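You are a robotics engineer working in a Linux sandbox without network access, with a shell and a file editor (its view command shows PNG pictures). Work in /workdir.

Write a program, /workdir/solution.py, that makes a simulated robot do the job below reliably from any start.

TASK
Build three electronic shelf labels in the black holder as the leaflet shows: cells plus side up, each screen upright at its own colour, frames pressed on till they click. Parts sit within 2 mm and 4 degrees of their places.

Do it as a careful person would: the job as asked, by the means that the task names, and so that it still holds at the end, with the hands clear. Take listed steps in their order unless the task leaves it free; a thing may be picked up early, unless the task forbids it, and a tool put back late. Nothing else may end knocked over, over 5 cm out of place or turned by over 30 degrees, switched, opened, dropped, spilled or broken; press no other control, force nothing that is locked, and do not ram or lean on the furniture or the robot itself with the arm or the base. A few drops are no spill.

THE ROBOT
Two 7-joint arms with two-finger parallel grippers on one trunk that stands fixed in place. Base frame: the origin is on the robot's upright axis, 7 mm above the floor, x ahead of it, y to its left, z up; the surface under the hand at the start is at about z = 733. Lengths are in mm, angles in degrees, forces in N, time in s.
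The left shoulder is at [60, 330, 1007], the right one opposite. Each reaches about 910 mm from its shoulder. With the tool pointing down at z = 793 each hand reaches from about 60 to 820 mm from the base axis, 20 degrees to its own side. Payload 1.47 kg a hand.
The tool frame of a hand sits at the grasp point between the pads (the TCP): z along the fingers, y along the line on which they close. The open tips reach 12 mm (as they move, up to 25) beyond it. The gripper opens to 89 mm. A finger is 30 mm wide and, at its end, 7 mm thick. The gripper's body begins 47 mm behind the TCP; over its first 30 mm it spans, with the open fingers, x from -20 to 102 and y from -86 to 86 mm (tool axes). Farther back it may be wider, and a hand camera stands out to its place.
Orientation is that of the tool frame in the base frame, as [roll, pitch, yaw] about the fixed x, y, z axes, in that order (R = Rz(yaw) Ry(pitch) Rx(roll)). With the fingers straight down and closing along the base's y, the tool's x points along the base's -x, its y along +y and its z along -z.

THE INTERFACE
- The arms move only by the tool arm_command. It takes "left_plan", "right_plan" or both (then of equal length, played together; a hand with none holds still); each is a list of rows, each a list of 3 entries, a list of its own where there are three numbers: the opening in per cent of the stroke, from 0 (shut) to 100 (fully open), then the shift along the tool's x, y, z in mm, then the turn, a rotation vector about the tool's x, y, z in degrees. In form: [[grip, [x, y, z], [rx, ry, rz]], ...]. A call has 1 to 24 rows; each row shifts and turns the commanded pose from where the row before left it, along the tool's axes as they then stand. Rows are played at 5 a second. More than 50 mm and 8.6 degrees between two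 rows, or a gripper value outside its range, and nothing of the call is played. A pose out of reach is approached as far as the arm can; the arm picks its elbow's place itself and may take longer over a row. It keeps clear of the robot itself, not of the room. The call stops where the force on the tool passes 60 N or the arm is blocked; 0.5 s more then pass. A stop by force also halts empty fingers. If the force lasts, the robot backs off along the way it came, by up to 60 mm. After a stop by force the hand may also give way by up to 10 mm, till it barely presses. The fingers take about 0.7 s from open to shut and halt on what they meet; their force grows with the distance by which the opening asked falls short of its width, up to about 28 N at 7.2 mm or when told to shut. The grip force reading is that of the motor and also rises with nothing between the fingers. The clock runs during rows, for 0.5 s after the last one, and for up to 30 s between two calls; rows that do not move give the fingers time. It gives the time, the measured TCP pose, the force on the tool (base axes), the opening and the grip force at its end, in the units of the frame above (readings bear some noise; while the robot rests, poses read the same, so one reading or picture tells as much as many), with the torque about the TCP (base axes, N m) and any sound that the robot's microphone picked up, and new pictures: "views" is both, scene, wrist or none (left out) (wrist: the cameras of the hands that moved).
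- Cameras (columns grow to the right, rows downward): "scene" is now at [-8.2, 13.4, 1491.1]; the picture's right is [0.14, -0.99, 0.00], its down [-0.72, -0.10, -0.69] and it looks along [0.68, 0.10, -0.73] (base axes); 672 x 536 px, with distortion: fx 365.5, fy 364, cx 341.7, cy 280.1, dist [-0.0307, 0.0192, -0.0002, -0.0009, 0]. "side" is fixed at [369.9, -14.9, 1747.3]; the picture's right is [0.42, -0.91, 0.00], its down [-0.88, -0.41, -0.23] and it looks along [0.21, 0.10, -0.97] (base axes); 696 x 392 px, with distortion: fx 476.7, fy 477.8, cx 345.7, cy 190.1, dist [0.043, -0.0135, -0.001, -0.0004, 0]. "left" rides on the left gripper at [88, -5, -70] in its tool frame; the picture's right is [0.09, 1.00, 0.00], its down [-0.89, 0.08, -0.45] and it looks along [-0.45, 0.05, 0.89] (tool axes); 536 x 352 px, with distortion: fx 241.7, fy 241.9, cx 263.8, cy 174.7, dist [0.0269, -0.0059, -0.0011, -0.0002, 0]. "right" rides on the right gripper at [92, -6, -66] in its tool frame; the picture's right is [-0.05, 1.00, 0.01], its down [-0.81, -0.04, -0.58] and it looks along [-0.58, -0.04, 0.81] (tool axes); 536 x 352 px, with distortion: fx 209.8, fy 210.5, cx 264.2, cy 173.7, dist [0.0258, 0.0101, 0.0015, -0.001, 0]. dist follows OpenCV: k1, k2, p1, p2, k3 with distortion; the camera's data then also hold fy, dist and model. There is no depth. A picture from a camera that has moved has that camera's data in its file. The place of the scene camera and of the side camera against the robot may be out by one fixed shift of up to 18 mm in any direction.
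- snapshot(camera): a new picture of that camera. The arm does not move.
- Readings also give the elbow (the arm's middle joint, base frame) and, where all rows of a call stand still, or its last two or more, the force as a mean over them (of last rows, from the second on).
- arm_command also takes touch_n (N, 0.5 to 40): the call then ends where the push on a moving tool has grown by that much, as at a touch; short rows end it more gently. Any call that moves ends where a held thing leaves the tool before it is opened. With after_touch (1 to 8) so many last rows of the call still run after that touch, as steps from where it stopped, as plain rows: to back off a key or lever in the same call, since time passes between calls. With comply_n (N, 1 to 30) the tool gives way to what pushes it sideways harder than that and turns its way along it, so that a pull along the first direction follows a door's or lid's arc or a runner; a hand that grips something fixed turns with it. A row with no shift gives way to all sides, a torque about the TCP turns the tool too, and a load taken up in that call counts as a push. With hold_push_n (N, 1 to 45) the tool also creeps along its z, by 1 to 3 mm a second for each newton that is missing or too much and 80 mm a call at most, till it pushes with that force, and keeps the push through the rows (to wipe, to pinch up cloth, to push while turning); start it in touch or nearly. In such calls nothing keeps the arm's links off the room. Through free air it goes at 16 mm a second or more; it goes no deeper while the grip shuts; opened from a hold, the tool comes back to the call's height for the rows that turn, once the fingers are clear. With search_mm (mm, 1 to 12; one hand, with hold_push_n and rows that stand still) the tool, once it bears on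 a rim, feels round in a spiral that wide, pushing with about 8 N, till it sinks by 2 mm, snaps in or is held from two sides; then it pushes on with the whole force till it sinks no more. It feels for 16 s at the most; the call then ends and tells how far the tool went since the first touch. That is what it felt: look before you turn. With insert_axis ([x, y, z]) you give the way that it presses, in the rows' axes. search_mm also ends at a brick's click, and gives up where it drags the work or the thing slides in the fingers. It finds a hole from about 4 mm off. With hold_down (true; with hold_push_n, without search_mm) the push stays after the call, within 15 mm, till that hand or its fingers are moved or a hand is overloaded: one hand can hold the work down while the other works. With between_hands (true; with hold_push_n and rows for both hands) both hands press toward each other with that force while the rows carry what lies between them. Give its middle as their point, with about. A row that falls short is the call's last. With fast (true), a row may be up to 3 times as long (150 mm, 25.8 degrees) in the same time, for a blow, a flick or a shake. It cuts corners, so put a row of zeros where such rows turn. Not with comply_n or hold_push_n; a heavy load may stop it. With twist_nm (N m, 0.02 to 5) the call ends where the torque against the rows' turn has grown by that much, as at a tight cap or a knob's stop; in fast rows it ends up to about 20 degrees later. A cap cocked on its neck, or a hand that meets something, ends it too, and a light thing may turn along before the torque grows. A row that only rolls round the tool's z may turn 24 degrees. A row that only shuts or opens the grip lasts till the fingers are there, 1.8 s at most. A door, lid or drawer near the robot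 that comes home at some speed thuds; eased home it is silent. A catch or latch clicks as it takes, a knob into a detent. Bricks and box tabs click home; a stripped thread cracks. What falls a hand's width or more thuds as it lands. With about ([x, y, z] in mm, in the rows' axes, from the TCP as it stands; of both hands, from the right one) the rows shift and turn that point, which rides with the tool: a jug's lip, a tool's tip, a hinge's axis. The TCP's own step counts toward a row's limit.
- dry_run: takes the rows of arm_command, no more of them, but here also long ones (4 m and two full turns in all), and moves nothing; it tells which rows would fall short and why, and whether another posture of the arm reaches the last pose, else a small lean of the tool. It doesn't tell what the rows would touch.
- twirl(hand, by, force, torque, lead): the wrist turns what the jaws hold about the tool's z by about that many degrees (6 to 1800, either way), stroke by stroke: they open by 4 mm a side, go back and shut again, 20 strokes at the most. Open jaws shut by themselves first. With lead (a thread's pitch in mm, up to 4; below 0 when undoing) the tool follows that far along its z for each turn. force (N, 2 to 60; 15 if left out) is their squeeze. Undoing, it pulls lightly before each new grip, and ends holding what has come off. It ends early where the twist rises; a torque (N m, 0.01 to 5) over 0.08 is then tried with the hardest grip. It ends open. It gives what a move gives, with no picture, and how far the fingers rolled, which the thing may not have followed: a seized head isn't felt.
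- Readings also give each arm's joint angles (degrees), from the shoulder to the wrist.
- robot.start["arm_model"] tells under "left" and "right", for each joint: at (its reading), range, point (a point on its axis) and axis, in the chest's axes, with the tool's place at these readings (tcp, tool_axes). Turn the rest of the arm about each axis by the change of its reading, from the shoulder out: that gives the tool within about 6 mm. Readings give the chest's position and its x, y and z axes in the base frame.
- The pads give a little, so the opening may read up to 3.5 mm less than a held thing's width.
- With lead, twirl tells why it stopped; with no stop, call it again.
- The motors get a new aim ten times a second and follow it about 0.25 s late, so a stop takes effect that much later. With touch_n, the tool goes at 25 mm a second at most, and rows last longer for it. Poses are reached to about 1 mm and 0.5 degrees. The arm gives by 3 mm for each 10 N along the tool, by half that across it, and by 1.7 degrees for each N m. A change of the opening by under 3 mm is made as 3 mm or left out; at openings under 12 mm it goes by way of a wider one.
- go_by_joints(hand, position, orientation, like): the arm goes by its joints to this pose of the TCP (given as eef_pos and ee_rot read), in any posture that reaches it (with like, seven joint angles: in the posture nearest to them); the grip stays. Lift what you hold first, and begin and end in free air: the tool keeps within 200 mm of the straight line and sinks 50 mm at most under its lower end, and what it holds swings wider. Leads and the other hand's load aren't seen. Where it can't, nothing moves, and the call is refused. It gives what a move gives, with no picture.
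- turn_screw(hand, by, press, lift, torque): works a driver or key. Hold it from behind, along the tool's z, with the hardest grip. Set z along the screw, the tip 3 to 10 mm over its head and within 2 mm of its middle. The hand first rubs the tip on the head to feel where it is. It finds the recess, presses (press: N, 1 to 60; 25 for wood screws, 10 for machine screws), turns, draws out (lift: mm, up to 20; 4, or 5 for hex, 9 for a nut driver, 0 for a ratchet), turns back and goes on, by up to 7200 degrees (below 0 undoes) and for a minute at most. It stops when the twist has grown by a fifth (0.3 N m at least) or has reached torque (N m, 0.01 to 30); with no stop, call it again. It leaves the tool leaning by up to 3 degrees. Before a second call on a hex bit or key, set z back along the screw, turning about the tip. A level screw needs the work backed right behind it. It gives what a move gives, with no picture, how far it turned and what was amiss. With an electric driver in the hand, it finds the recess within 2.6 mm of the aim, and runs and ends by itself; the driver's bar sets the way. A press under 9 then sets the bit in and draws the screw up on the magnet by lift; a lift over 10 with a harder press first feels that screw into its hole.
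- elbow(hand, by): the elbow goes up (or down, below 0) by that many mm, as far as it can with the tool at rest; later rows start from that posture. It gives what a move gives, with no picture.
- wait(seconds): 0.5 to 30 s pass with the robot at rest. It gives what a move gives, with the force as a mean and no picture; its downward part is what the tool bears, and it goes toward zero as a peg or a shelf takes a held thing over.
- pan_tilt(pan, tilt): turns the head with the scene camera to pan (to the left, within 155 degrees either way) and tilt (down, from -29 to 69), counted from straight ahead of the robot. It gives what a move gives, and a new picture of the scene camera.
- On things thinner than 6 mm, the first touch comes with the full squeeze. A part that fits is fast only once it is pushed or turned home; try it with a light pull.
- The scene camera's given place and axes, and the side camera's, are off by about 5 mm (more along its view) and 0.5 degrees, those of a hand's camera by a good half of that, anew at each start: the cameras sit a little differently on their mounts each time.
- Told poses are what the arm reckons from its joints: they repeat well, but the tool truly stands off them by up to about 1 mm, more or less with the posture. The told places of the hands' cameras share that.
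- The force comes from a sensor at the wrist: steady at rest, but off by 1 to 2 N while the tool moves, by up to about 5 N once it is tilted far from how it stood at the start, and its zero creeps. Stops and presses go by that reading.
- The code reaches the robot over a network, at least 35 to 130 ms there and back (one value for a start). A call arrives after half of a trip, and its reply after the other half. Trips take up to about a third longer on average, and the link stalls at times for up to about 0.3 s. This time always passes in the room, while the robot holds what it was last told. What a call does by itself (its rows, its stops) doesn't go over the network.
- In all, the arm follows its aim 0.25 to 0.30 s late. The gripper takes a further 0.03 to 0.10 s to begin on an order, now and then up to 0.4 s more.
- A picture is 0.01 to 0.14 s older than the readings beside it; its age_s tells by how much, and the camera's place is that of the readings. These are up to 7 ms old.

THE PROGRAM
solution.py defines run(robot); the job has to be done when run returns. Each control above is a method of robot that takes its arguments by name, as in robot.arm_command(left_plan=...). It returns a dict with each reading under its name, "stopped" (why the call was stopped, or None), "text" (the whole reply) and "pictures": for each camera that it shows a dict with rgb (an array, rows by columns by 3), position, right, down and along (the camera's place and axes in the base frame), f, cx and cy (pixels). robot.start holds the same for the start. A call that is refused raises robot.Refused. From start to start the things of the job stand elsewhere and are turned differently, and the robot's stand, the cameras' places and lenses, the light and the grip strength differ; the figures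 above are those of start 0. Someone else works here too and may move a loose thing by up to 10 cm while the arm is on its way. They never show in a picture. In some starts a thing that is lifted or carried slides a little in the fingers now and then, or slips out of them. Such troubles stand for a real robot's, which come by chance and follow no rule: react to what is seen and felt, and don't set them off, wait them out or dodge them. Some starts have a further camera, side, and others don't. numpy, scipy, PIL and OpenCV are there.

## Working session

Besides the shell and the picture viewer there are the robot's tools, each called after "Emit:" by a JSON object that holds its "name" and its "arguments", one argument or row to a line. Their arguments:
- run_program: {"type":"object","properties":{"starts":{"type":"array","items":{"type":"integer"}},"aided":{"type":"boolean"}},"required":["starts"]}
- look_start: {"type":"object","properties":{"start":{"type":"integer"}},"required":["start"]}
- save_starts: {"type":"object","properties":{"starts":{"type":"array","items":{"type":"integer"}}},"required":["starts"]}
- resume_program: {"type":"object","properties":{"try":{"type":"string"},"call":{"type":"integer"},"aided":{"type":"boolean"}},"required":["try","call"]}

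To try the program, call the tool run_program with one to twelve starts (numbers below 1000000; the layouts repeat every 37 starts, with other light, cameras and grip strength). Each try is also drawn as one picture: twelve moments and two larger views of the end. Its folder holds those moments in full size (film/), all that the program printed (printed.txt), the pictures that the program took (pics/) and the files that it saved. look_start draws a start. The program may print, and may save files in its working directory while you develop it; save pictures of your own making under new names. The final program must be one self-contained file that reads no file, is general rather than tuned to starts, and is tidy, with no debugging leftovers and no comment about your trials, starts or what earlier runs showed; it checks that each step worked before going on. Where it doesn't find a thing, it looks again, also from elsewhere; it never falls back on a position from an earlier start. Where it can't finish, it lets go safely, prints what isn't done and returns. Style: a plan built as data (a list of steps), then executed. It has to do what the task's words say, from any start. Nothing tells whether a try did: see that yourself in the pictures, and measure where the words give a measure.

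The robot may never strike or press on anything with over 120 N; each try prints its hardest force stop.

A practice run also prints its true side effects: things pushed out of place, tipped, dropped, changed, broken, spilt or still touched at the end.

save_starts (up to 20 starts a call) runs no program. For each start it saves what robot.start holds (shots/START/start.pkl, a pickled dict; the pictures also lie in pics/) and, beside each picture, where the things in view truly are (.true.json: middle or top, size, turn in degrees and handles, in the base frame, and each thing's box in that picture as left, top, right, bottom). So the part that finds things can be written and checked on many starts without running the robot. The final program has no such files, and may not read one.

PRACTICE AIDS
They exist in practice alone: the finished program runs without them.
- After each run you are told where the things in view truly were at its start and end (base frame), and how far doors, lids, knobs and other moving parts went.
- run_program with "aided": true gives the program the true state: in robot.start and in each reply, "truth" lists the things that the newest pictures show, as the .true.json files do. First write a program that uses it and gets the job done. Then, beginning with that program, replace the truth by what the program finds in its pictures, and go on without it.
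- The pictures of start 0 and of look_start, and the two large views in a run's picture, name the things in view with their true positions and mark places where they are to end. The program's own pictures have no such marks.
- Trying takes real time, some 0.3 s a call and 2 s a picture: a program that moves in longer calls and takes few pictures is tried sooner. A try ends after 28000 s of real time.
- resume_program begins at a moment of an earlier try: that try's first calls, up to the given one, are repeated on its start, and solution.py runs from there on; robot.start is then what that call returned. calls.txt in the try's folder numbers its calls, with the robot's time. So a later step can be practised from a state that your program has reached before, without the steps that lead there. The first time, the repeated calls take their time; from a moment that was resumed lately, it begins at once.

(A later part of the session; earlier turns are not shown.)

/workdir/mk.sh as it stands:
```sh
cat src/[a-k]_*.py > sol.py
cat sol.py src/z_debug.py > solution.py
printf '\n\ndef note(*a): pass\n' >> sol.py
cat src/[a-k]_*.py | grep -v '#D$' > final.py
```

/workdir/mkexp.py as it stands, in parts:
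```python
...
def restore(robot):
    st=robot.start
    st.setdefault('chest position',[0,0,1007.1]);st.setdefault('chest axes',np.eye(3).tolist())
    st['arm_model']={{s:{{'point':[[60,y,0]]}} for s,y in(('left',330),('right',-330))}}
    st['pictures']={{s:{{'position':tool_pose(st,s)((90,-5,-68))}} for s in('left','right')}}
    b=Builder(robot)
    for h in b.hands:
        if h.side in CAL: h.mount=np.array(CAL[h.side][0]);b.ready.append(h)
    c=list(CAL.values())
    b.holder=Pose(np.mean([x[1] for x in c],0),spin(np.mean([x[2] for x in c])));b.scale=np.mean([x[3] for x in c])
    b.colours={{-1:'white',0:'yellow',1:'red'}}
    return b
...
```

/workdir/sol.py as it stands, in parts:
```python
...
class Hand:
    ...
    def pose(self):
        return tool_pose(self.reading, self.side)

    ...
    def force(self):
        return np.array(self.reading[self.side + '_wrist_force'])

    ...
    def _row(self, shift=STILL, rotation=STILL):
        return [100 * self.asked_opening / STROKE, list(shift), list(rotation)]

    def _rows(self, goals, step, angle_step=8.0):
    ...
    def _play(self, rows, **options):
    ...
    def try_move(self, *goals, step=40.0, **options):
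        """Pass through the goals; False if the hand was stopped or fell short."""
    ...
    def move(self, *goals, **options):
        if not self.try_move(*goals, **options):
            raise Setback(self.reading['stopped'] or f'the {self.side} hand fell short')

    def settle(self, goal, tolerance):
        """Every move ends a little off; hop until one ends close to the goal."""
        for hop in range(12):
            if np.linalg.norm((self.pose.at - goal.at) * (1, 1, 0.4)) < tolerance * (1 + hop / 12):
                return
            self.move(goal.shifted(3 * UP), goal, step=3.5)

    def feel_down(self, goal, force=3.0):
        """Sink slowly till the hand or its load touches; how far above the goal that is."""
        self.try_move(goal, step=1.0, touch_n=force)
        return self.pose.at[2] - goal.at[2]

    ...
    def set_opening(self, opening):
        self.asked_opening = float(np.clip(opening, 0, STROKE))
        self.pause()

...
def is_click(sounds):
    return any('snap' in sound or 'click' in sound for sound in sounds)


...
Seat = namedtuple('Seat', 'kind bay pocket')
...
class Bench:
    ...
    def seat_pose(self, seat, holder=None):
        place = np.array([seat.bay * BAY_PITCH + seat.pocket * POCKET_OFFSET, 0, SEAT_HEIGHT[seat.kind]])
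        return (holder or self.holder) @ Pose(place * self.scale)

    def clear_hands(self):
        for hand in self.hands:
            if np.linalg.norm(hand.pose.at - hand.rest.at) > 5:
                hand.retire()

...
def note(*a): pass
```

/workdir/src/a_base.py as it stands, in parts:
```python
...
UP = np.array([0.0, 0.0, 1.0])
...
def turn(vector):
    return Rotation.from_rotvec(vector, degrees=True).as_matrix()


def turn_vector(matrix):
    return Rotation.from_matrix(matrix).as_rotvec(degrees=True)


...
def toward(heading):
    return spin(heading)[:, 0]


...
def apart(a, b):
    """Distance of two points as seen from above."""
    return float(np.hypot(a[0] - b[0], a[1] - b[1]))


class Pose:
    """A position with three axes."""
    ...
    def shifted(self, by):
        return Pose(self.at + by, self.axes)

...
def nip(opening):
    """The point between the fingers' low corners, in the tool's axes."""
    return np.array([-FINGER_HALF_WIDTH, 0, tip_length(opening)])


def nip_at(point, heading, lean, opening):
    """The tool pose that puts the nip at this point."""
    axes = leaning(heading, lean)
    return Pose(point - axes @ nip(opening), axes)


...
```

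Emit:
{"name": "run_program", "arguments": {
  "starts": [1,4,8,13,14,21]
}}

```text
start 1: the program ran to its end; ended at 774 s after 561 calls; force stops 0; side effects: none; picture: runs/022_start1/film.png
truly, at the start (base frame, mm): label back shell middle [467.0, 227.0, 737.0], turned -125.0 degrees; coin cell middle [570.0, 214.0, 748.0], turned -87.0 degrees; coin cell middle [556.0, -257.0, 748.0], turned 66.0 degrees; white price screen middle [506.0, 105.0, 748.0], turned -101.0 degrees; label back shell middle [430.0, 122.0, 737.0], turned -97.0 degrees; coin cell middle [628.0, 220.0, 748.0], turned 99.0 degrees; coin cell middle [611.0, -261.0, 748.0], turned -84.0 degrees; yellow price screen middle [505.0, -81.0, 748.0], turned 84.0 degrees; label back shell middle [408.0, -18.0, 737.0], turned -128.0 degrees; coin cell middle [673.0, 224.0, 748.0], turned 68.0 degrees; coin cell middle [664.0, -266.0, 748.0], turned -86.0 degrees; red price screen middle [499.0, 14.0, 748.0], turned 112.0 degrees; label front frame middle [396.0, -135.0, 735.0], turned 84.0 degrees; label front frame middle [368.0, -242.0, 735.0], turned -114.0 degrees; label front frame middle [466.0, -279.0, 735.0], turned -150.0 degrees; cell board middle [623.0, 220.0, 738.0], turned -86.0 degrees
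truly, at the end (base frame, mm): label back shell middle [656.0, 102.0, 746.0], turned -95.0 degrees; coin cell middle [647.0, 15.0, 747.0], turned -114.0 degrees; coin cell middle [638.0, -87.0, 747.0], turned 96.0 degrees; white price screen middle [656.0, 101.0, 752.0], turned -95.0 degrees; label back shell middle [637.0, -102.0, 746.0], turned -95.0 degrees; coin cell middle [654.0, 86.0, 747.0], turned 74.0 degrees; coin cell middle [644.0, -15.0, 747.0], turned -53.0 degrees; yellow price screen middle [646.0, 0.0, 752.0], turned -94.0 degrees; label back shell middle [646.0, 0.0, 746.0], turned -95.0 degrees; coin cell middle [657.0, 117.0, 746.0], turned 42.0 degrees; coin cell middle [635.0, -118.0, 747.0], turned -60.0 degrees; red price screen middle [637.0, -102.0, 752.0], turned -95.0 degrees; label front frame middle [646.0, 0.0, 753.0], turned 84.0 degrees; label front frame middle [637.0, -102.0, 753.0], turned -95.0 degrees; label front frame middle [656.0, 102.0, 753.0], turned -95.0 degrees; green header board middle [368.0, -419.0, 772.0], turned -107.0 degrees
All three labels are built.

start 4: the program ran to its end; ended at 737 s after 567 calls; force stops 0; side effects: none; picture: runs/022_start4/film.png
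truly, at the start (base frame, mm): label back shell middle [472.0, 246.0, 750.0], turned -76.0 degrees; coin cell middle [592.0, 230.0, 762.0], turned 129.0 degrees; coin cell middle [726.0, -208.0, 762.0], turned 135.0 degrees; white price screen middle [656.0, 153.0, 763.0], turned -74.0 degrees; label back shell middle [522.0, 144.0, 750.0], turned -95.0 degrees; coin cell middle [634.0, 274.0, 762.0], turned -29.0 degrees; coin cell middle [765.0, -161.0, 762.0], turned 143.0 degrees; yellow price screen middle [662.0, 61.0, 763.0], turned -94.0 degrees; label back shell middle [532.0, 36.0, 750.0], turned -77.0 degrees; coin cell middle [676.0, 312.0, 762.0], turned 139.0 degrees; coin cell middle [801.0, -121.0, 762.0], turned 122.0 degrees; red price screen middle [665.0, -29.0, 763.0], turned -83.0 degrees; label front frame middle [567.0, -53.0, 748.0], turned 9.0 degrees; label front frame middle [571.0, -163.0, 748.0], turned 91.0 degrees; label front frame middle [659.0, -235.0, 748.0], turned 108.0 degrees; cell board middle [634.0, 271.0, 752.0], turned -47.0 degrees
truly, at the end (base frame, mm): label back shell middle [741.0, 182.0, 759.0], turned -75.0 degrees; coin cell middle [762.0, 100.0, 759.0], turned 102.0 degrees; coin cell middle [794.0, -24.0, 760.0], turned 170.0 degrees; white price screen middle [740.0, 182.0, 765.0], turned -75.0 degrees; label back shell middle [766.0, 86.0, 759.0], turned -75.0 degrees; coin cell middle [745.0, 168.0, 760.0], turned -56.0 degrees; coin cell middle [787.0, 4.0, 759.0], turned 171.0 degrees; yellow price screen middle [766.0, 85.0, 765.0], turned -75.0 degrees; label back shell middle [791.0, -10.0, 759.0], turned -75.0 degrees; coin cell middle [737.0, 196.0, 760.0], turned 113.0 degrees; coin cell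 middle [770.0, 72.0, 760.0], turned 147.0 degrees; red price screen middle [790.0, -10.0, 765.0], turned -75.0 degrees; label front frame middle [741.0, 182.0, 766.0], turned 105.0 degrees; label front frame middle [766.0, 86.0, 766.0], turned 104.0 degrees; label front frame middle [791.0, -10.0, 766.0], turned 105.0 degrees; folded blue t-shirt middle [579.0, 487.0, 775.0], turned -74.0 degrees
All three labels are built.

start 8: the program ran to its end; ended at 908 s after 680 calls; force stops 1, the hardest at 60 N; side effects: none; picture: runs/022_start8/film.png
truly, at the start (base frame, mm): label back shell middle [462.0, 105.0, 743.0], turned -101.0 degrees; coin cell middle [576.0, 77.0, 755.0], turned 72.0 degrees; coin cell middle [579.0, -360.0, 755.0], turned 67.0 degrees; white price screen middle [589.0, -22.0, 755.0], turned -91.0 degrees; label back shell middle [502.0, -42.0, 743.0], turned -82.0 degrees; coin cell middle [634.0, 53.0, 755.0], turned 44.0 degrees; coin cell middle [642.0, -373.0, 755.0], turned 96.0 degrees; yellow price screen middle [555.0, -225.0, 755.0], turned 71.0 degrees; label back shell middle [462.0, -150.0, 743.0], turned -72.0 degrees; coin cell middle [690.0, 27.0, 755.0], turned -123.0 degrees; coin cell middle [698.0, -389.0, 755.0], turned 74.0 degrees; red price screen middle [567.0, -131.0, 755.0], turned -91.0 degrees; label front frame middle [393.0, -254.0, 741.0], turned 44.0 degrees; label front frame middle [380.0, -367.0, 741.0], turned -15.0 degrees; label front frame middle [464.0, -389.0, 741.0], turned 69.0 degrees; sign post middle [616.0, -468.0, 820.0], turned -60.0 degrees
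truly, at the end (base frame, mm): label back shell middle [667.0, -80.0, 750.0], turned -99.0 degrees; coin cell middle [669.0, -67.0, 751.0], turned 36.0 degrees; white price screen middle [667.0, -80.0, 756.0], turned -99.0 degrees; label back shell middle [653.0, -170.0, 750.0], turned -99.0 degrees; coin cell middle [651.0, -183.0, 751.0], turned 18.0 degrees; coin cell middle [641.0, -247.0, 751.0], turned 112.0 degrees; yellow price screen middle [652.0, -170.0, 756.0], turned -99.0 degrees; label back shell middle [639.0, -260.0, 750.0], turned -99.0 degrees; coin cell middle [655.0, -156.0, 752.0], turned -144.0 degrees; coin cell middle [665.0, -93.0, 752.0], turned 93.0 degrees; red price screen middle [640.0, -261.0, 756.0], turned 81.0 degrees; label front frame middle [667.0, -80.0, 757.0], turned 81.0 degrees; label front frame middle [652.0, -265.0, 760.0], turned -101.0 degrees; label front frame middle [653.0, -170.0, 757.0], turned 81.0 degrees; sign post middle [537.0, -514.0, 820.0], turned -60.0 degrees; green header board middle [361.0, -532.0, 776.0], turned -82.0 degrees
fit a cell in label 1: the part is not where it was seen
fit a frame in label 3: stopped in row 3 (right hand): the force on the tool changed by as much as was asked; 
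fit a frame in label 3: stopped in row 3 (right hand): the force on the tool changed by as much as was asked; 
All three labels are built.

start 13: the program ran to its end; ended at 653 s after 480 calls; force stops 0; side effects: none; picture: runs/022_start13/film.png
truly, at the start (base frame, mm): label back shell middle [589.0, -109.0, 736.0], turned -10.0 degrees; coin cell middle [613.0, 314.0, 747.0], turned 86.0 degrees; coin cell middle [703.0, -136.0, 747.0], turned -96.0 degrees; white price screen middle [679.0, 99.0, 748.0], turned -90.0 degrees; label back shell middle [549.0, 202.0, 736.0], turned -92.0 degrees; coin cell middle [678.0, 308.0, 747.0], turned -84.0 degrees; coin cell middle [757.0, -156.0, 747.0], turned 76.0 degrees; yellow price screen middle [676.0, -3.0, 748.0], turned 105.0 degrees; label back shell middle [553.0, 85.0, 736.0], turned -99.0 degrees; coin cell middle [737.0, 300.0, 747.0], turned 90.0 degrees; coin cell middle [819.0, -177.0, 747.0], turned 72.0 degrees; red price screen middle [684.0, 210.0, 748.0], turned 113.0 degrees; label front frame middle [516.0, -66.0, 734.0], turned -99.0 degrees; label front frame middle [542.0, -177.0, 734.0], turned 7.0 degrees; label front frame middle [501.0, 289.0, 734.0], turned -81.0 degrees; cell board middle [675.0, 307.0, 737.0], turned -94.0 degrees
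truly, at the end (base frame, mm): label back shell middle [761.0, 3.0, 744.0], turned -87.0 degrees; coin cell middle [751.0, 172.0, 745.0], turned 54.0 degrees; coin cell middle [757.0, 81.0, 745.0], turned -68.0 degrees; white price screen middle [679.0, 99.0, 748.0], turned -90.0 degrees; label back shell middle [750.0, 187.0, 744.0], turned -87.0 degrees; coin cell middle [756.0, 108.0, 745.0], turned -112.0 degrees; coin cell middle [708.0, -62.0, 732.0], turned -141.0 degrees; yellow price screen middle [676.0, -3.0, 748.0], turned 105.0 degrees; label back shell middle [756.0, 94.0, 744.0], turned -87.0 degrees; coin cell middle [750.0, 201.0, 745.0], turned 66.0 degrees; coin cell middle [760.0, 16.0, 745.0], turned 100.0 degrees; red price screen middle [684.0, 210.0, 748.0], turned 113.0 degrees; label front frame middle [516.0, -66.0, 734.0], turned -99.0 degrees; label front frame middle [542.0, -177.0, 734.0], turned 7.0 degrees; label front frame middle [501.0, 289.0, 734.0], turned -81.0 degrees; green header board middle [548.0, -384.0, 769.0], turned -86.0 degrees
fit a cell in label 3: stopped in row 6 (right hand): the held thing left the tool; the commanded pose is now 
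fit a cell in label 3: no such part is to be seen
fit a cell in label 3: no such part is to be seen
fit a cell in label 3: no such part is to be seen
fit a cell in label 3: no such part is to be seen
Not done: fit a cell in label 3; fit a screen in label 1; fit a screen in label 2; fit a screen in label 3; fi

start 14: the program ran to its end; ended at 445 s after 363 calls; force stops 0; side effects: none; picture: runs/022_start14/film.png
truly, at the start (base frame, mm): label back shell middle [497.0, -144.0, 747.0], turned -140.0 degrees; coin cell middle [576.0, -213.0, 758.0], turned -113.0 degrees; coin cell middle [354.0, -593.0, 758.0], turned 62.0 degrees; white price screen middle [469.0, -399.0, 758.0], turned 63.0 degrees; label back shell middle [450.0, -263.0, 747.0], turned -101.0 degrees; coin cell middle [639.0, -226.0, 758.0], turned 67.0 degrees; coin cell middle [404.0, -631.0, 758.0], turned 30.0 degrees; yellow price screen middle [501.0, -307.0, 758.0], turned -108.0 degrees; label back shell middle [361.0, -325.0, 747.0], turned -103.0 degrees; coin cell middle [696.0, -236.0, 758.0], turned 112.0 degrees; coin cell middle [448.0, -665.0, 758.0], turned 85.0 degrees; red price screen middle [427.0, -495.0, 758.0], turned -113.0 degrees; label front frame middle [339.0, -407.0, 745.0], turned -25.0 degrees; label front frame middle [270.0, -468.0, 745.0], turned -68.0 degrees; label front frame middle [238.0, -571.0, 745.0], turned -61.0 degrees; cell board middle [401.0, -627.0, 748.0], turned -124.0 degrees
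truly, at the end (base frame, mm): label back shell middle [608.0, -364.0, 755.0], turned -123.0 degrees; coin cell middle [617.0, -352.0, 758.0], turned -145.0 degrees; coin cell middle [379.0, -587.0, 751.0], turned 79.0 degrees; white price screen middle [469.0, -399.0, 758.0], turned 63.0 degrees; label back shell middle [553.0, -452.0, 755.0], turned -123.0 degrees; coin cell middle [641.0, -238.0, 756.0], turned 38.0 degrees; coin cell middle [561.0, -438.0, 758.0], turned 52.0 degrees; yellow price screen middle [501.0, -307.0, 758.0], turned -108.0 degrees; label back shell middle [498.0, -537.0, 755.0], turned -123.0 degrees; coin cell middle [600.0, -378.0, 757.0], turned 84.0 degrees; coin cell middle [439.0, -679.0, 751.0], turned 35.0 degrees; red price screen middle [427.0, -495.0, 758.0], turned -113.0 degrees; label front frame middle [339.0, -407.0, 745.0], turned -25.0 degrees; label front frame middle [270.0, -468.0, 745.0], turned -68.0 degrees; label front frame middle [238.0, -571.0, 745.0], turned -61.0 degrees; screen board middle [467.0, -401.0, 748.0], turned -112.0 degrees
fit a cell in label 1: the fingers did not catch the part
fit a cell in label 1: the fingers did not catch the part
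fit a cell in label 2: stopped in row 6 (right hand): the force on the tool changed by as much as was asked; t
fit a cell in label 2: stopped in row 8 (right hand): the force on the tool changed by as much as was asked; t
fit a cell in label 2: the part is not where it was seen
fit a cell in label 2: stopped in row 7 (right hand): the force on the tool changed by as much as was asked; t
fit a cell in label 2: the part is not where it was seen
Not done: fit a cell in label 2; fit a cell in label 3; fit a cell in label 3; fit a screen in label 1; fit a

start 21: the program ran to its end; ended at 841 s after 594 calls; force stops 0; side effects: none; picture: runs/022_start21/film.png
truly, at the start (base frame, mm): label back shell middle [596.0, 198.0, 738.0], turned -90.0 degrees; coin cell middle [683.0, 224.0, 748.0], turned -143.0 degrees; coin cell middle [655.0, -219.0, 748.0], turned 89.0 degrees; white price screen middle [619.0, 88.0, 748.0], turned 113.0 degrees; label back shell middle [500.0, 111.0, 738.0], turned -98.0 degrees; coin cell middle [743.0, 210.0, 748.0], turned 99.0 degrees; coin cell middle [714.0, -226.0, 748.0], turned 100.0 degrees; yellow price screen middle [646.0, -20.0, 748.0], turned -72.0 degrees; label back shell middle [518.0, -17.0, 738.0], turned -110.0 degrees; coin cell middle [797.0, 197.0, 748.0], turned 76.0 degrees; coin cell middle [775.0, -228.0, 748.0], turned -103.0 degrees; red price screen middle [673.0, -112.0, 748.0], turned 118.0 degrees; label front frame middle [573.0, -123.0, 736.0], turned -79.0 degrees; label front frame middle [522.0, -252.0, 736.0], turned -97.0 degrees; label front frame middle [600.0, -295.0, 736.0], turned 73.0 degrees; thumb nut middle [662.0, -328.0, 738.0], turned -55.0 degrees
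truly, at the end (base frame, mm): label back shell middle [744.0, 99.0, 747.0], turned -86.0 degrees; coin cell middle [745.0, 83.0, 748.0], turned -170.0 degrees; coin cell middle [757.0, -89.0, 748.0], turned 119.0 degrees; white price screen middle [744.0, 99.0, 753.0], turned -86.0 degrees; label back shell middle [751.0, -3.0, 747.0], turned -86.0 degrees; coin cell middle [743.0, 114.0, 748.0], turned 76.0 degrees; coin cell middle [760.0, -119.0, 747.0], turned 123.0 degrees; yellow price screen middle [751.0, -3.0, 753.0], turned -86.0 degrees; label back shell middle [759.0, -104.0, 747.0], turned -86.0 degrees; coin cell middle [750.0, 12.0, 748.0], turned 57.0 degrees; coin cell middle [752.0, -18.0, 748.0], turned -77.0 degrees; red price screen middle [758.0, -104.0, 753.0], turned -86.0 degrees; label front frame middle [744.0, 99.0, 754.0], turned -86.0 degrees; label front frame middle [751.0, -3.0, 754.0], turned -86.0 degrees; label front frame middle [759.0, -104.0, 754.0], turned 94.0 degrees; green header board middle [551.0, -456.0, 775.0], turned -86.0 degrees
fit a shell in label 2: the part is not where it was seen
fit a shell in label 3: the part is not where it was seen
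All three labels are built.
```

```bash
cd /workdir && cat > lg.sh <<'E'
# lg.sh RUN from to : compact log
awk "/$2/{p=1} p&&/$3/&&!/$2/{exit} p" runs/$1/log.txt | grep -v "^    off" | sed -E 's/stopped in row ([0-9]+) \((.)[a-z]+ hand\): the force on the tool changed.*tool got/TOUCH r\1/; s/; the commanded pose is now the measured one//; s/\[ +/[/g; s/ +/ /g' | cut -c1-${4:-150}
E
for s in 1 4 21; do echo == $s; sh lg.sh 022_start$s "fit a frame" zzz | grep -E "press|snap|eased|top|left the|blocked|NOT"; done | cut -c1-90 | tail -75
```

```text
 press 9 [-0.2 -0.1 -0.3] [1.2 0. 8.6] 76.90 28.00
 press 17 [-0.2 -0.2 -0.4] [0.2 1.1 17.3] 76.90 28.00
 press 24 [-0.3 -0.1 -2.2] [0.1 0.9 24.1] 76.90 27.70
 press 30 [-0.7 -0.4 -5.4] [1.1 0.6 30.9] 76.90 28.40
 eased [-1. -0.1 -4.5] [2.9 0.2 2.8] 76.90
 press 9 [-0.1 -0.1 -0.2] [-0.3 0.4 9.4] 76.90 28.00
 press 17 [0. -0.2 -0.3] [-0.7 0.6 17.3] 76.90 27.80
 press 24 [0. 0.2 -0.8] [-1. 1. 25.2] 76.90 28.30
 press 30 [-0.1 0.1 -2.5] [-1.1 1.1 31.6] 76.90 27.70
 eased [-0.4 0.6 -1.8] [0.5 0.1 2.7] 76.90
 press 9 [-0.2 -0.4 -0.1] [0.5 -0.6 8.3] 76.90 27.70
 press 17 [-0.5 -0.4 -0.2] [1.5 0. 15.8] 76.90 27.60
 press 24 [-0.1 -0.1 -0.7] [-0.8 -1.2 24.3] 76.90 28.20
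 ! stopped in row 9 (right hand): the arm was blocked 658.50
 press 30 [0. 0. -3.3] [0.1 0. 2.6] 76.90 27.50
 eased [0. 0. -3.3] [0.1 0. 2.6] 76.90
press frame 1 home 670.60
 top left 36.86 15.00 -60.00
 top gap 1.04
 ! snap None 681.60
 press 38 [-0.8 -2.6 -6.9] [-3.4 -1.5 36.9] 53.30 19.70
 eased [-0.7 -0.7 -1.1] [0.7 -0.4 3.4] 33.20
press frame 2 home 692.50
 top left 36.86 20.00 -60.00
 top gap 0.73
 ! snap stopped in row 10 (left hand): the arm was blocked 706.50
 press 38 [-0.5 0.2 -1.1] [-0.5 1.4 2.8] 36.90 0.40
 eased [-0.5 0.2 -1.1] [-0.5 1.4 2.8] 36.90
press frame 3 home 714.40
 top left 36.86 35.00 -60.00
 top gap 0.71
 ! snap stopped in row 10 (left hand): the arm was blocked 727.80
 press 38 [-1. -0.5 -0.9] [-0.8 0.4 3. ] 27.30 0.10
 eased [-1. -0.5 -0.9] [-0.8 0.4 3. ] 27.30
== 21
 press 9 [-0.2 0.4 -1. ] [-0.1 -1.4 8.2] 79.60 27.90
 press 17 [-0.3 0.4 -2. ] [-1.7 0.2 17.3] 79.60 28.00
 press 24 [-2.9 0.4 -12.3] [2. -2. 16.6] 79.60 27.10
 eased [-2.8 0.8 -12.1] [3. -2.6 3.2] 79.60
 press 9 [-0.5 -0.4 -0.4] [1. 0.4 8.8] 79.60 28.00
 press 17 [-0.8 -0.6 -1.8] [0.6 0.2 16.1] 79.60 27.70
 press 24 [-1.4 -0.8 -6.9] [2.7 1.5 22. ] 79.60 27.90
 eased [-1.7 -1. -6.6] [1.2 0. 2.7] 79.60
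 press 9 [-0.4 0.1 -0.1] [1.1 -0.1 8.5] 79.60 27.70
 press 17 [-0.3 0.2 -1.1] [-0.2 -0.7 17. ] 79.60 27.80
 press 24 [-2.9 -1.2 -12.9] [1.8 -0.2 16.3] 79.60 27.30
 eased [-2.8 -1.3 -12.8] [2.1 1. 3.4] 79.60
press frame 1 home 749.70
 top left 38.36 20.00 -60.00
 top gap 0.84
 ! snap stopped in row 10 (left hand): the arm was blocked 761.00
 press 38 [-0.9 -1. -1. ] [-3.5 0.9 5.8] 35.20 1.10
 eased [-0.4 -1.3 -1. ] [-0.2 -0.5 2.3] 38.00
press frame 2 home 769.30
 top left 38.36 25.00 -60.00
 top gap 0.84
 ! stopped in row 10 (left hand): the arm was blocked 782.50
 press 38 [0.5 -0.3 0.1] [-1.6 -0.5 3.5] 34.80 0.20
 eased [0.5 -0.3 0.1] [-1.6 -0.5 3.5] 34.80
 top left 38.36 25.00 -60.00
 top gap 0.64
 ! stopped in row 11 (left hand): the arm was blocked 797.10
 press 45 [0.8 1. -0.3] [0.5 -0.5 1.6] 44.80 0.00
 eased [0.8 1. -0.3] [0.5 -0.5 1.6] 44.80
 top left 38.36 25.00 -60.00
 top gap 0.64
 ! snap stopped in row 11 (left hand): the arm was blocked 809.60
 press 45 [-1.3 -0.1 -1.1] [-1.6 0. 3.7] 34.00 0.00
 eased [-1.3 -0.1 -1.1] [-1.6 0. 3.7] 34.00
press frame 3 home 818.30
 top right 38.36 20.00 60.00
 top gap 1.40
 ! snap stopped in row 10 (right hand): the arm was blocked 832.40
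 press 38 [-1.1 0.9 -1.7] [-0.8 -0.6 3.5] 34.80 0.10
 eased [-1.1 0.9 -1.7] [-0.8 -0.6 3.5] 34.80
```

```bash
cd /workdir && grep -E "^cal" runs/022_start14/log.txt; sh lg.sh 022_start14 "fit a cell in label 1" zzz | head -70; sh lg.sh 022_start13 "fit a cell in label 3" zzz | sed -n 16,36p
```

```text
cal right 6 touch 0.41 [ 0.63 -0.2   2.63  0.25  0.17  0.05] [ 553.11 -451.15  749.53] -122.60 107.58
fit a cell in label 1 208.20
cell seen [(580.0, -210.0, '', 0.91), (698.0, -235.0, '', 0.9), (354.0, -592.0, '', 0.9), (641.0, -225.0, '', 0.89), (406.0, -635.0, '', 0.86), (450.0
 leg right cost 0.77 lean 15.00 twist -19.71 [353.53 -592.06 754.73] [616.58 -351.91 759.22]
 [view 39] pick 213.40
 confirm 0.97 [0.05 1.25 6.37] h 11.57
 [view 40] pick 216.40
 confirm 0.98 [-0.15 -0.27 0.11] h 11.68
 grip -19.16 28.30 [-0.8 -0.2 9.6]
>> fit a cell in label 1: the fingers did not catch the part
fit a cell in label 1 225.40
 leg right cost 0.09 lean 20.00 twist -15.05 [640.76 -224.52 753.81] [616.58 -351.91 759.22]
 [view 41] pick 229.70
 confirm 0.98 [2.26 -0.83 6.86] h 11.13
 [view 42] pick 232.60
 confirm 0.96 [0.01 0.19 0.2 ] h 11.34
 grip -26.36 21.80 [-0.2 0. 3.9]
>> fit a cell in label 1: the fingers did not catch the part
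fit a cell in label 1 241.30
 leg right cost 0.10 lean 20.00 twist -15.89 [450.12 -665.99 752.65] [616.58 -351.91 759.22]
 [view 43] pick 245.90
 confirm 0.96 [1.06 0.12 8.3 ] h 11.41
 [view 44] pick 249.10
 confirm 0.98 [-0.22 0.08 0.3 ] h 11.71
 grip -26.36 21.80 [0.2 -0.8 4.1]
>> fit a cell in label 1: the fingers did not catch the part
fit a cell in label 1 261.10
 leg right cost 0.10 lean 20.00 twist -16.56 [579.59 -210.06 757.74] [616.58 -351.91 759.22]
 [view 45] pick 265.20
 confirm 0.99 [2.86 -2.52 3.01] h 11.22
 [view 46] pick 268.20
 confirm 0.96 [-0.03 -0.4 0.19] h 11.41
 grip -0.36 27.90 [-0.1 -0.4 0.4]
 [view 47] place 275.30
 in hand 0.96 [0.5 0.28 0.28] 0.96 [0.49 0.49 0.65] [0.26 0.08 0. ]
 holder 0.97 [0.48 0.26 0.08]
 shell 0.94 [-0.39 0.01 -0.32] 0.07
 over [0.08 0. -0.05] [0.2 -0.5 -0.1]
 [view 48] inspect 284.60
 [view 49] inspect 286.40
 SEATED cell 0.97 [-0.16 0.14 0.54] [1.48 0.58 -0. ]
fit a cell in label 1 289.50
 leg right cost 0.08 lean 20.00 twist -13.80 [698.1 -234.97 755.45] [600.01 -377.83 759.22]
 [view 50] pick 293.70
 confirm 0.97 [1.67 -1.47 5.6 ] h 11.52
 [view 51] pick 296.60
 confirm 0.96 [0.13 -0.22 0.07] h 11.58
 grip -0.36 27.80 [-0.1 -0.4 -0.1]
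 [view 52] place 305.60
 in hand 0.97 [0.14 0.3 -0.07] 0.97 [0.13 0.38 0.08] [0.3 0.06 0. ]
 holder 0.92 [0.79 0.25 0.56]
 shell 0.77 [-0.61 0.05 -0.23] -0.03
 over [0.07 0.12 0.08] [-0.1 -0.2 -0.9]
 [view 53] inspect 310.20
 [view 54] inspect 312.10
 SEATED cell 0.97 [-0.77 0.35 0.09] [-1.08 -0.4 0. ]
fit a cell in label 2 316.40
 leg right cost 0.06 lean 20.00 twist -17.38 [405.69 -634.61 756.89] [561.4 -438.19 759.22]
 [view 55] pick 320.80
 confirm 0.97 [-0.89 -1.55 4.13] h 11.48
 [view 56] pick 323.80
 confirm 0.98 [0.2 -0.12 0.14] h 11.63
 grip -0.36 28.10 [-0.4 -0.3 -0.2]
 [view 57] place 332.10
 in hand 0.99 [0.22 -0.02 -0.03] 0.99 [0.21 0.11 0.2 ] [0.44 -0.03 -0. ]
 holder 0.87 [0.72 0.23 0.19]
 shell 0.95 [0.11 0.11 -0.28] 0.12
 over [0.3 0.03 0.1 ] [0.1 -0.8 -0.3]
 [view 58] inspect 341.50
 [view 59] inspect 343.40
 SEATED cell 0.97 [-0.09 -0.22 0.97] [3.35 0.16 -0. ]
fit a cell in label 3 402.20
 leg right cost 0.65 lean 25.00 twist -37.93 [756.65 -158.05 741.56] [760.72 -11.7 746.01]
 [view 62] pick 407.10
 confirm 0.97 [-0.83 -0.69 5.51] h 9.80
 [view 63] pick 410.10
 confirm 0.98 [-0.11 -0.21 0.5 ] h 10.30
 grip 0.01 22.00 [0.9 -0.2 0.6]
 ! stopped in row 6 (right hand): the held thing left the tool 417.00
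>> fit a cell in label 3: stopped in row 6 (right hand): the held thing left the tool
fit a cell in label 3 424.50
 [view 64] survey 430.70
 [view 65] survey 433.30
 [view 66] survey 435.70
 [view 67] survey 446.10
 [view 68] survey 450.10
cell seen []
 [view 69] survey 461.50
 [view 70] survey 464.10
 [view 71] survey 466.50
 [view 72] survey 475.70
 [view 73] survey 478.30
```

```bash
cd /workdir && sed -i "s/if h.side in CAL: h.mount=np.array(CAL\[h.side\]\[0\]);/if h.side in CAL: h.holder=Pose(CAL[h.side][1],spin(CAL[h.side][2]));h.mount=np.array(CAL[h.side][0]);/" mkexp.py && cat > exp/lib6.py <<'E'
def tr(hand,near,names=('frame','screen','shell','cell'),r=25):
    T=hand.robot.snapshot(camera=hand.side).get('truth') or []
    note('     T',[(t['name'].split()[-1],t['centre'],t.get('tilt')) for t in T if 'centre' in t and apart(t['centre'],near)<r and any(n in t['name'] for n in names)])
def state(hand,start,tag):
    note('  ',tag,hand.pose(nip(hand.opening))-start,hand.force,hand.opening,hand.reading[hand.side+'_finger_force'])
def goto(b,hand,bay,lean,swing,opening,x=0,y=0):
    seat=b.seat_pose(Seat('frame',bay,0),hand.holder);ahead=b.holder.yaw+90+swing
    g=nip_at(seat((x,y,0))-(15*toward(ahead) if lean<3 else 0),ahead,lean,opening)
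    hand.asked_opening=opening
    hand.move(g.shifted(20*UP),g.shifted(8*UP));hand.settle(g.shifted(8*UP),.4)
    note('TOP',hand.side,bay,lean,swing,opening,x,y,hand.feel_down(g.shifted(-3*UP),2)-3,hand.opening)
    return seat
def hp(hand,F,seat=None,rows=8):
    start=hand.pose;n0=start(nip(hand.opening));h0=len(hand.sounds)
    arm=start.at-hand.shoulder;d=np.cross(np.cross(UP,arm),arm)@start.axes;d/=np.linalg.norm(d)
    for f in F:
        ok=hand._play([hand._row()]*rows,hold_push_n=f,insert_axis=d.tolist())
        state(hand,n0,'hp %d'%f)
        if seat and ok: tr(hand,seat.at,('frame',))
        if not ok or is_click(hand.sounds[h0:]): break
    for _ in range(8):
        if hand.force[2]>4: hand._play([hand._row((-0.45*hand.force[2]*d).tolist())])
    hand.aim=hand.pose
    hand.try_move(hand.aim.shifted(2*UP))
    if hand.opening>5: hand.set_opening(hand.opening+25)
    hand.try_move(start.shifted(15*UP))
E
cat exp/lib6.py > exp/p6.py; cat >> exp/p6.py <<'E'
def experiment(b):
    L,R=b.hands;s=b.scale
    for x,y in ((0,-18.5),(0,15.5),(33,0)):
        hp(R,[12,22,36],goto(b,R,0,20,0,0,x*s,y*s))
    hp(R,[10,20,25,28,31,34,37,40],goto(b,R,0,0,90,28*s) and None)
    hp(R,[10,20,30,38,45],goto(b,R,1,0,90,28*s) and None)
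    hp(R,[10,20,30,38,45],goto(b,R,1,15,90,28*s) and None)
    b.clear_hands()
E
python mkexp.py 016_start1 exp/p6.py
```

```text
(no output)
```

Emit:
{"name": "resume_program", "arguments": {
  "try": "016_start1",
  "call": 506,
  "aided": true
}}

```text
start 1: the simulator could not run this start; take another
```

```bash
cd /workdir && sh lg.sh 023_start1 TOP zzz | grep -v TOUCH
```

```text
TOP right 0 20 0 0 0.00 -19.85 0.68 0.00
 hp 12 [0.02 0.41 -0.56] [0.3 -0.8 12.3] 0.00 18.60
 T [('frame', [646.0, 1.0, 754.0], 1)]
 hp 22 [-0.17 0.61 -1.69] [-2. -2.4 24.3] 0.00 18.60
 T [('frame', [646.0, 1.0, 754.0], 3)]
 hp 36 [0.05 0.57 -1.94] [-3.6 -5. 40.2] 0.00 19.50
 T [('frame', [646.0, 1.0, 754.0], 3)]
```

```bash
cd /workdir && ls runs/023_start1; tail -3 runs/023_start1/calls.txt; tail -5 runs/023_start1/printed.txt
```

```text
log.txt
pics
printed.txt
solution.pytail: cannot open 'runs/023_start1/calls.txt' for reading: No such file or directory
```

Emit:
{"name": "resume_program", "arguments": {
  "try": "016_start1",
  "call": 506,
  "aided": true
}}

```text
start 1: the program ran to its end; ended at 859 s after 91 calls; force stops 0; side effects: none; picture: runs/024_start1/film.png
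truly, at the start (base frame, mm): label back shell middle [467.0, 227.0, 737.0], turned -125.0 degrees; coin cell middle [570.0, 214.0, 748.0], turned -87.0 degrees; coin cell middle [556.0, -257.0, 748.0], turned 66.0 degrees; white price screen middle [506.0, 105.0, 748.0], turned -101.0 degrees; label back shell middle [430.0, 122.0, 737.0], turned -97.0 degrees; coin cell middle [628.0, 220.0, 748.0], turned 99.0 degrees; coin cell middle [611.0, -261.0, 748.0], turned -84.0 degrees; yellow price screen middle [505.0, -81.0, 748.0], turned 84.0 degrees; label back shell middle [408.0, -18.0, 737.0], turned -128.0 degrees; coin cell middle [673.0, 224.0, 748.0], turned 68.0 degrees; coin cell middle [664.0, -266.0, 748.0], turned -86.0 degrees; red price screen middle [499.0, 14.0, 748.0], turned 112.0 degrees; label front frame middle [396.0, -135.0, 735.0], turned 84.0 degrees; label front frame middle [368.0, -242.0, 735.0], turned -114.0 degrees; label front frame middle [466.0, -279.0, 735.0], turned -150.0 degrees; cell board middle [623.0, 220.0, 738.0], turned -86.0 degrees
truly, at the end (base frame, mm): label back shell middle [655.0, 101.0, 746.0], turned -95.0 degrees; coin cell middle [647.0, 14.0, 747.0], turned -114.0 degrees; coin cell middle [644.0, -16.0, 747.0], turned 96.0 degrees; white price screen middle [655.0, 102.0, 752.0], turned -95.0 degrees; label back shell middle [646.0, -1.0, 746.0], turned -95.0 degrees; coin cell middle [657.0, 117.0, 747.0], turned 74.0 degrees; coin cell middle [635.0, -118.0, 746.0], turned -54.0 degrees; yellow price screen middle [645.0, -1.0, 752.0], turned -95.0 degrees; label back shell middle [636.0, -102.0, 746.0], turned -95.0 degrees; coin cell middle [654.0, 86.0, 747.0], turned 42.0 degrees; coin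 cell middle [638.0, -87.0, 746.0], turned -60.0 degrees; red price screen middle [636.0, -102.0, 751.0], turned -95.0 degrees; label front frame middle [636.0, -102.0, 753.0], turned 85.0 degrees; label front frame middle [655.0, 101.0, 753.0], turned -96.0 degrees; label front frame middle [646.0, -1.0, 753.0], turned -95.0 degrees; green header board middle [368.0, -419.0, 772.0], turned -107.0 degrees
```

```bash
cd /workdir && sh lg.sh $(ls runs | tail -1) TOP zzz | grep -v TOUCH
```

```text
TOP right 0 20 0 0 0.00 -19.85 0.68 0.00
 hp 12 [0.02 0.41 -0.56] [0.3 -0.8 12.3] 0.00 18.60
 T [('frame', [646.0, 1.0, 754.0], 1)]
 hp 22 [-0.17 0.61 -1.69] [-2. -2.4 24.3] 0.00 18.60
 T [('frame', [646.0, 1.0, 754.0], 3)]
 hp 36 [0.05 0.57 -1.94] [-3.6 -5. 40.2] 0.00 19.50
 T [('frame', [646.0, 1.0, 754.0], 3)]
TOP right 0 20 0 0 0.00 16.63 0.78 0.00
 hp 12 [0.06 0.03 -0.59] [0.8 -0.6 11.9] 0.00 19.20
 T [('frame', [645.0, 0.0, 754.0], 0)]
 hp 22 [0.42 0.29 -1.63] [0.8 -1.9 22.7] 0.00 19.20
 T [('frame', [646.0, 0.0, 754.0], 3)]
 hp 36 [0.54 0.49 -1.78] [-1.5 -3.2 38.2] 0.00 18.90
 T [('frame', [646.0, 0.0, 754.0], 3)]
TOP right 0 20 0 0 35.41 0.00 0.68 0.00
 hp 12 [-0.17 -0.1 -1.16] [0.4 -0.8 12.7] 0.00 19.20
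 T [('frame', [646.0, 0.0, 754.0], 2)]
 hp 22 [0.03 0.06 -1.39] [-1.7 -2.2 24. ] 0.00 18.60
 T [('frame', [646.0, 0.0, 754.0], 2)]
 hp 36 [0.35 0.3 -1.65] [-1.6 -2.6 38.4] 0.00 18.90
 T [('frame', [646.0, 0.0, 754.0], 3)]
TOP right 0 0 90 30.05 0 0 0.96 30.00
 hp 10 [-0.27 0.01 -0.45] [1.2 0.9 10.1] 30.50 1.30
 hp 20 [-1.5 0.55 -0.9 ] [0.2 0.1 19.6] 31.70 1.40
 hp 25 [-1.63 0.57 -1.32] [-3. -1. 28.] 28.10 3.80
 hp 28 [-1.39 0.61 -1.64] [-3.2 -0.9 30.3] 28.30 4.70
 hp 31 [-1.53 0.99 -1.56] [-3.7 -1.5 34. ] 28.80 5.50
 ! snap None 800.80
 hp 34 [-2.09 0.83 -2.81] [-4.6 -1. 36.1] 31.90 8.50
 ! stopped in row 1 (right hand): the held thing left the tool 805.30
TOP right 1 0 90 30.05 0 0 -0.24 30.50
 hp 10 [-0.08 0.07 -0.34] [-0.1 -0.7 10.7] 30.70 1.10
 hp 20 [-1.51 0.45 -0.89] [-5.3 -2.3 24.7] 30.70 9.70
 hp 30 [-1.73 0.55 -0.84] [-5.6 -3.2 34.8] 28.80 5.90
 hp 38 [-2.01 0.46 -1.57] [-6.3 -2.7 42.1] 34.30 1.70
 hp 45 [-2.34 0.5 -1.52] [-9.4 -4.5 51.2] 33.10 12.10
 ! stopped in row 1 (right hand): the held thing left the tool 828.20
TOP right 1 15 90 30.05 0 0 -0.37 30.50
 hp 10 [-0.27 0.22 -0.4 ] [0.4 0.1 11.1] 30.70 1.10
 hp 20 [-0.95 0.7 -0.59] [-3. -1.7 23.1] 28.80 2.70
 hp 30 [-1.23 0.81 -0.84] [-4.5 -2.2 33.4] 30.00 4.90
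 ! stopped in row 8 (right hand): the held thing left the tool 849.60
 hp 38 [-6.41 1.98 -2.37] [-1.3 -1.1 4. ] 30.50 0.00
```

```bash
cd /workdir && grep -E " 749\.[0-9] s" runs/022_start21/calls.txt; cat >> exp/lib6.py <<'E'
def arc(hand,F,step=12):
    start=hand.pose;n0=start(nip(hand.opening));h0=len(hand.sounds)
    arm=start.at-hand.shoulder;axis=np.cross(UP,arm)/1000
    for f in F:
        goal=Pose(start.at+np.cross(axis,arm)*f/500*(1.08,1.08,1)-2*UP,turn(axis*f/9.5)@start.axes)
        ok=hand._play(hand._rows([goal],step))
        if ok: hand.aim=goal
        state(hand,n0,'arc %d %s'%(f,turn_vector(hand.pose.axes@start.axes.T)[:2].round(1)))
        if not ok or is_click(hand.sounds[h0:]): break
    if ok: hand.try_move(start,step=15)
    hand.try_move(start.shifted(2*UP))
    if hand.opening>5: hand.set_opening(hand.opening+25)
    hand.try_move(start.shifted(15*UP))
E
cat exp/lib6.py > exp/p7.py; cat >> exp/p7.py <<'E'
def experiment(b):
    L,R=b.hands;s=b.scale
    V=[(20,0,60*s),(20,-45,35.5*s/np.sin(np.radians(45))-7),(25,-60,35.5*s/np.sin(np.radians(60))-7)]
    for F in (30,34,38,42,48):
        arc(L,[F]) if goto(b,L,0,*V[2]) else 0
    for F in (34,48):
        for v in V[:2]+[(15,-85,29*s)]: arc(L,[F]) if goto(b,L,-1,*v) else 0
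    b.clear_hands()
    for F in (28,34,48):
        arc(R,[F]) if goto(b,R,1,20,60,V[2][2]) else 0
    b.clear_hands()
E
python mkexp.py 022_start21 exp/p7.py
```

```text
553 749.7 s arm_command
```

Emit:
{"name": "resume_program", "arguments": {
  "try": "022_start21",
  "call": 553
}}

```text
start 21: the program ran to its end; ended at 940 s after 115 calls; force stops 0; side effects: none; picture: runs/025_start21/film.png
truly, at the start (base frame, mm): label back shell middle [596.0, 198.0, 738.0], turned -90.0 degrees; coin cell middle [683.0, 224.0, 748.0], turned -143.0 degrees; coin cell middle [655.0, -219.0, 748.0], turned 89.0 degrees; white price screen middle [619.0, 88.0, 748.0], turned 113.0 degrees; label back shell middle [500.0, 111.0, 738.0], turned -98.0 degrees; coin cell middle [743.0, 210.0, 748.0], turned 99.0 degrees; coin cell middle [714.0, -226.0, 748.0], turned 100.0 degrees; yellow price screen middle [646.0, -20.0, 748.0], turned -72.0 degrees; label back shell middle [518.0, -17.0, 738.0], turned -110.0 degrees; coin cell middle [797.0, 197.0, 748.0], turned 76.0 degrees; coin cell middle [775.0, -228.0, 748.0], turned -103.0 degrees; red price screen middle [673.0, -112.0, 748.0], turned 118.0 degrees; label front frame middle [573.0, -123.0, 736.0], turned -79.0 degrees; label front frame middle [522.0, -252.0, 736.0], turned -97.0 degrees; label front frame middle [600.0, -295.0, 736.0], turned 73.0 degrees; thumb nut middle [662.0, -328.0, 738.0], turned -55.0 degrees
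truly, at the end (base frame, mm): label back shell middle [744.0, 99.0, 747.0], turned -86.0 degrees; coin cell middle [745.0, 83.0, 747.0], turned -169.0 degrees; coin cell middle [758.0, -89.0, 748.0], turned 119.0 degrees; white price screen middle [744.0, 99.0, 753.0], turned -86.0 degrees; label back shell middle [751.0, -3.0, 747.0], turned -86.0 degrees; coin cell middle [743.0, 114.0, 747.0], turned 76.0 degrees; coin cell middle [761.0, -119.0, 747.0], turned 123.0 degrees; yellow price screen middle [751.0, -3.0, 753.0], turned -85.0 degrees; label back shell middle [759.0, -104.0, 747.0], turned -86.0 degrees; coin cell middle [750.0, 12.0, 748.0], turned 57.0 degrees; coin cell middle [752.0, -18.0, 748.0], turned -77.0 degrees; red price screen middle [759.0, -104.0, 753.0], turned -86.0 degrees; label front frame middle [744.0, 99.0, 754.0], turned -86.0 degrees; label front frame middle [751.0, -3.0, 754.0], turned -86.0 degrees; label front frame middle [759.0, -104.0, 754.0], turned 94.0 degrees; green header board middle [551.0, -456.0, 775.0], turned -86.0 degrees
```

```bash
cd /workdir && sh lg.sh $(ls runs | tail -1) TOP zzz | grep -v TOUCH | sed -E 's/stopped in row [0-9]+ \([a-z]+ hand\): the //'
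```

```text
TOP left 0 25 -60 37.00 0 0 0.72 36.80
 ! arm was blocked 759.10
 arc 30 [-0. -0.] [0.86 -0.11 -0.06] [-1.6 -0.7 3.3] 33.20 0.20
TOP left 0 25 -60 37.00 0 0 0.62 37.20
 ! arm was blocked 771.90
 arc 34 [-0.1 -0.2] [1.16 0.02 -0.1 ] [-2.4 -0.4 4.7] 33.20 0.40
TOP left 0 25 -60 37.00 0 0 0.72 37.20
 ! arm was blocked 781.70
 arc 38 [-0.3 -0.2] [1.76 -0.17 -0.36] [-2.7 1. 5.2] 34.00 0.70
TOP left 0 25 -60 37.00 0 0 0.62 37.20
 ! arm was blocked 794.30
 arc 42 [-0.4 0.5] [0.7 0.4 0.11] [-2.4 -0.7 4.3] 33.20 0.20
TOP left 0 25 -60 37.00 0 0 0.62 36.80
 ! snap arm was blocked 804.50
 arc 48 [-0.1 -0.3] [1.41 1.45 -1.13] [-1.2 -0.3 2.6] 44.80 0.10
TOP left -1 20 0 64.40 0 0 0.90 65.20
 ! snap arm was blocked 817.60
 arc 34 [0. 0.8] [0.5 -0.6 -1.04] [-1. -1.2 0.8] 68.40 0.10
TOP left -1 20 -45 46.89 0 0 -0.43 47.20
 ! arm was blocked 831.20
 arc 34 [0.7 0.3] [-0.45 -0.55 -0.38] [-2. -0.9 4.2] 46.00 0.10
TOP left -1 15 -85 31.13 0 0 -0.31 30.80
 ! arm was blocked 847.90
 arc 34 [0.5 0.5] [-0.08 0.32 -0.14] [-2.7 -0.6 2.8] 28.40 0.60
TOP left -1 20 0 64.40 0 0 -0.10 64.40
 ! arm was blocked 863.40
 arc 48 [-0.5 0.1] [2.37 -0.69 -1.16] [-5.4 -0.2 8. ] 68.00 4.80
TOP left -1 20 -45 46.89 0 0 -0.33 47.20
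 ! arm was blocked 879.40
 arc 48 [0.5 0.5] [-0.12 -1.46 -0.63] [-5.5 0.5 8.3] 45.60 0.90
TOP left -1 15 -85 31.13 0 0 -0.21 30.80
 ! arm was blocked (hand on something outside) 892.50
 arc 48 [0.8 0.9] [-4.16 -1.39 -6.39] [-2.8 -1.2 5.7] 33.60 1.40
TOP right 1 20 60 37.00 0 0 1.17 37.60
 arc 28 [-0.2 -0.1] [0.38 0.09 -1.08] [0.5 0.9 30.5] 35.20 5.60
 ! held thing left the tool 909.70
TOP right 1 20 60 37.00 0 0 1.17 37.60
 ! snap arm was blocked 919.50
 arc 34 [-0.3 0. ] [1.49 -0.33 -1.08] [-1.4 -0.8 4.6] 33.60 1.10
TOP right 1 20 60 37.00 0 0 -0.13 37.20
 ! arm was blocked 931.50
 arc 48 [-0.3 -0.2] [1. -1.33 0.21] [0.6 -0.4 0.6] 40.40 0.00
```

```bash
cd /workdir && cat exp/lib6.py > exp/p7.py; cat >> exp/p7.py <<'E'
def experiment(b):
    L,R=b.hands;s=b.scale
    for hand,bay,lean in((L,0,25),(L,-1,20),(R,1,20)):
        for F in (22,26,30,34,38,42,46):
            h0=len(hand.sounds)
            goto(b,hand,bay,lean,0,58*s);arc(hand,[F])
            if is_click(hand.sounds[h0:]): break
        b.clear_hands()
E
python mkexp.py 022_start21 exp/p7.py
```

```text
(no output)
```

Emit:
{"name": "resume_program", "arguments": {
  "try": "022_start21",
  "call": 553
}}

```text
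start 21: the program ran to its end; ended at 809 s after 29 calls; force stops 0; side effects: none; picture: runs/026_start21/film.png
truly, at the start (base frame, mm): label back shell middle [596.0, 198.0, 738.0], turned -90.0 degrees; coin cell middle [683.0, 224.0, 748.0], turned -143.0 degrees; coin cell middle [655.0, -219.0, 748.0], turned 89.0 degrees; white price screen middle [619.0, 88.0, 748.0], turned 113.0 degrees; label back shell middle [500.0, 111.0, 738.0], turned -98.0 degrees; coin cell middle [743.0, 210.0, 748.0], turned 99.0 degrees; coin cell middle [714.0, -226.0, 748.0], turned 100.0 degrees; yellow price screen middle [646.0, -20.0, 748.0], turned -72.0 degrees; label back shell middle [518.0, -17.0, 738.0], turned -110.0 degrees; coin cell middle [797.0, 197.0, 748.0], turned 76.0 degrees; coin cell middle [775.0, -228.0, 748.0], turned -103.0 degrees; red price screen middle [673.0, -112.0, 748.0], turned 118.0 degrees; label front frame middle [573.0, -123.0, 736.0], turned -79.0 degrees; label front frame middle [522.0, -252.0, 736.0], turned -97.0 degrees; label front frame middle [600.0, -295.0, 736.0], turned 73.0 degrees; thumb nut middle [662.0, -328.0, 738.0], turned -55.0 degrees
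truly, at the end (base frame, mm): label back shell middle [744.0, 99.0, 747.0], turned -86.0 degrees; white price screen middle [744.0, 99.0, 753.0], turned -86.0 degrees; label back shell middle [752.0, -2.0, 747.0], turned -86.0 degrees; yellow price screen middle [752.0, -2.0, 753.0], turned -86.0 degrees; label back shell middle [759.0, -105.0, 747.0], turned -86.0 degrees; red price screen middle [759.0, -105.0, 753.0], turned -86.0 degrees; label front frame middle [744.0, 99.0, 754.0], turned -86.0 degrees; label front frame middle [752.0, -2.0, 754.0], turned -86.0 degrees; label front frame middle [759.0, -105.0, 754.0], turned 94.0 degrees; green header board middle [551.0, -456.0, 775.0], turned -86.0 degrees; header block middle [551.0, -456.0, 742.0], turned -86.0 degrees; folded blue t-shirt middle [640.0, 426.0, 762.0], turned -85.0 degrees; folded blue t-shirt middle [646.0, 431.0, 741.0], turned -87.0 degrees; thumb nut middle [675.0, -439.0, 738.0], turned -84.0 degrees; blue top rail middle [649.0, -597.0, 739.0], turned -86.0 degrees; thumb nut middle [662.0, -328.0, 738.0], turned -55.0 degrees
```

```bash
cd /workdir && sh lg.sh $(ls runs | tail -1) TOP zzz | grep -v TOUCH | sed -E 's/stopped in row [0-9]+ \([a-z]+ hand\): the //' | grep -v "! arm was blocked [0-9]" | grep -v TOP
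```

```text
 ! snap None 759.50
 arc 22 [-0.1 -0.1] [-0.61 0.73 -1.29] [-2.4 0.6 26.8] 62.40 18.90
 ! snap None 783.90
 arc 22 [-0. 0.] [0.23 0.8 -1.43] [1.2 -1. 20. ] 58.80 0.10
 ! held thing left the tool 785.00
 ! snap None 800.80
 arc 22 [0.5 0. ] [0.24 0.71 -2.9 ] [8. 1.6 17. ] 75.60 7.30
 ! held thing left the tool 802.00
```

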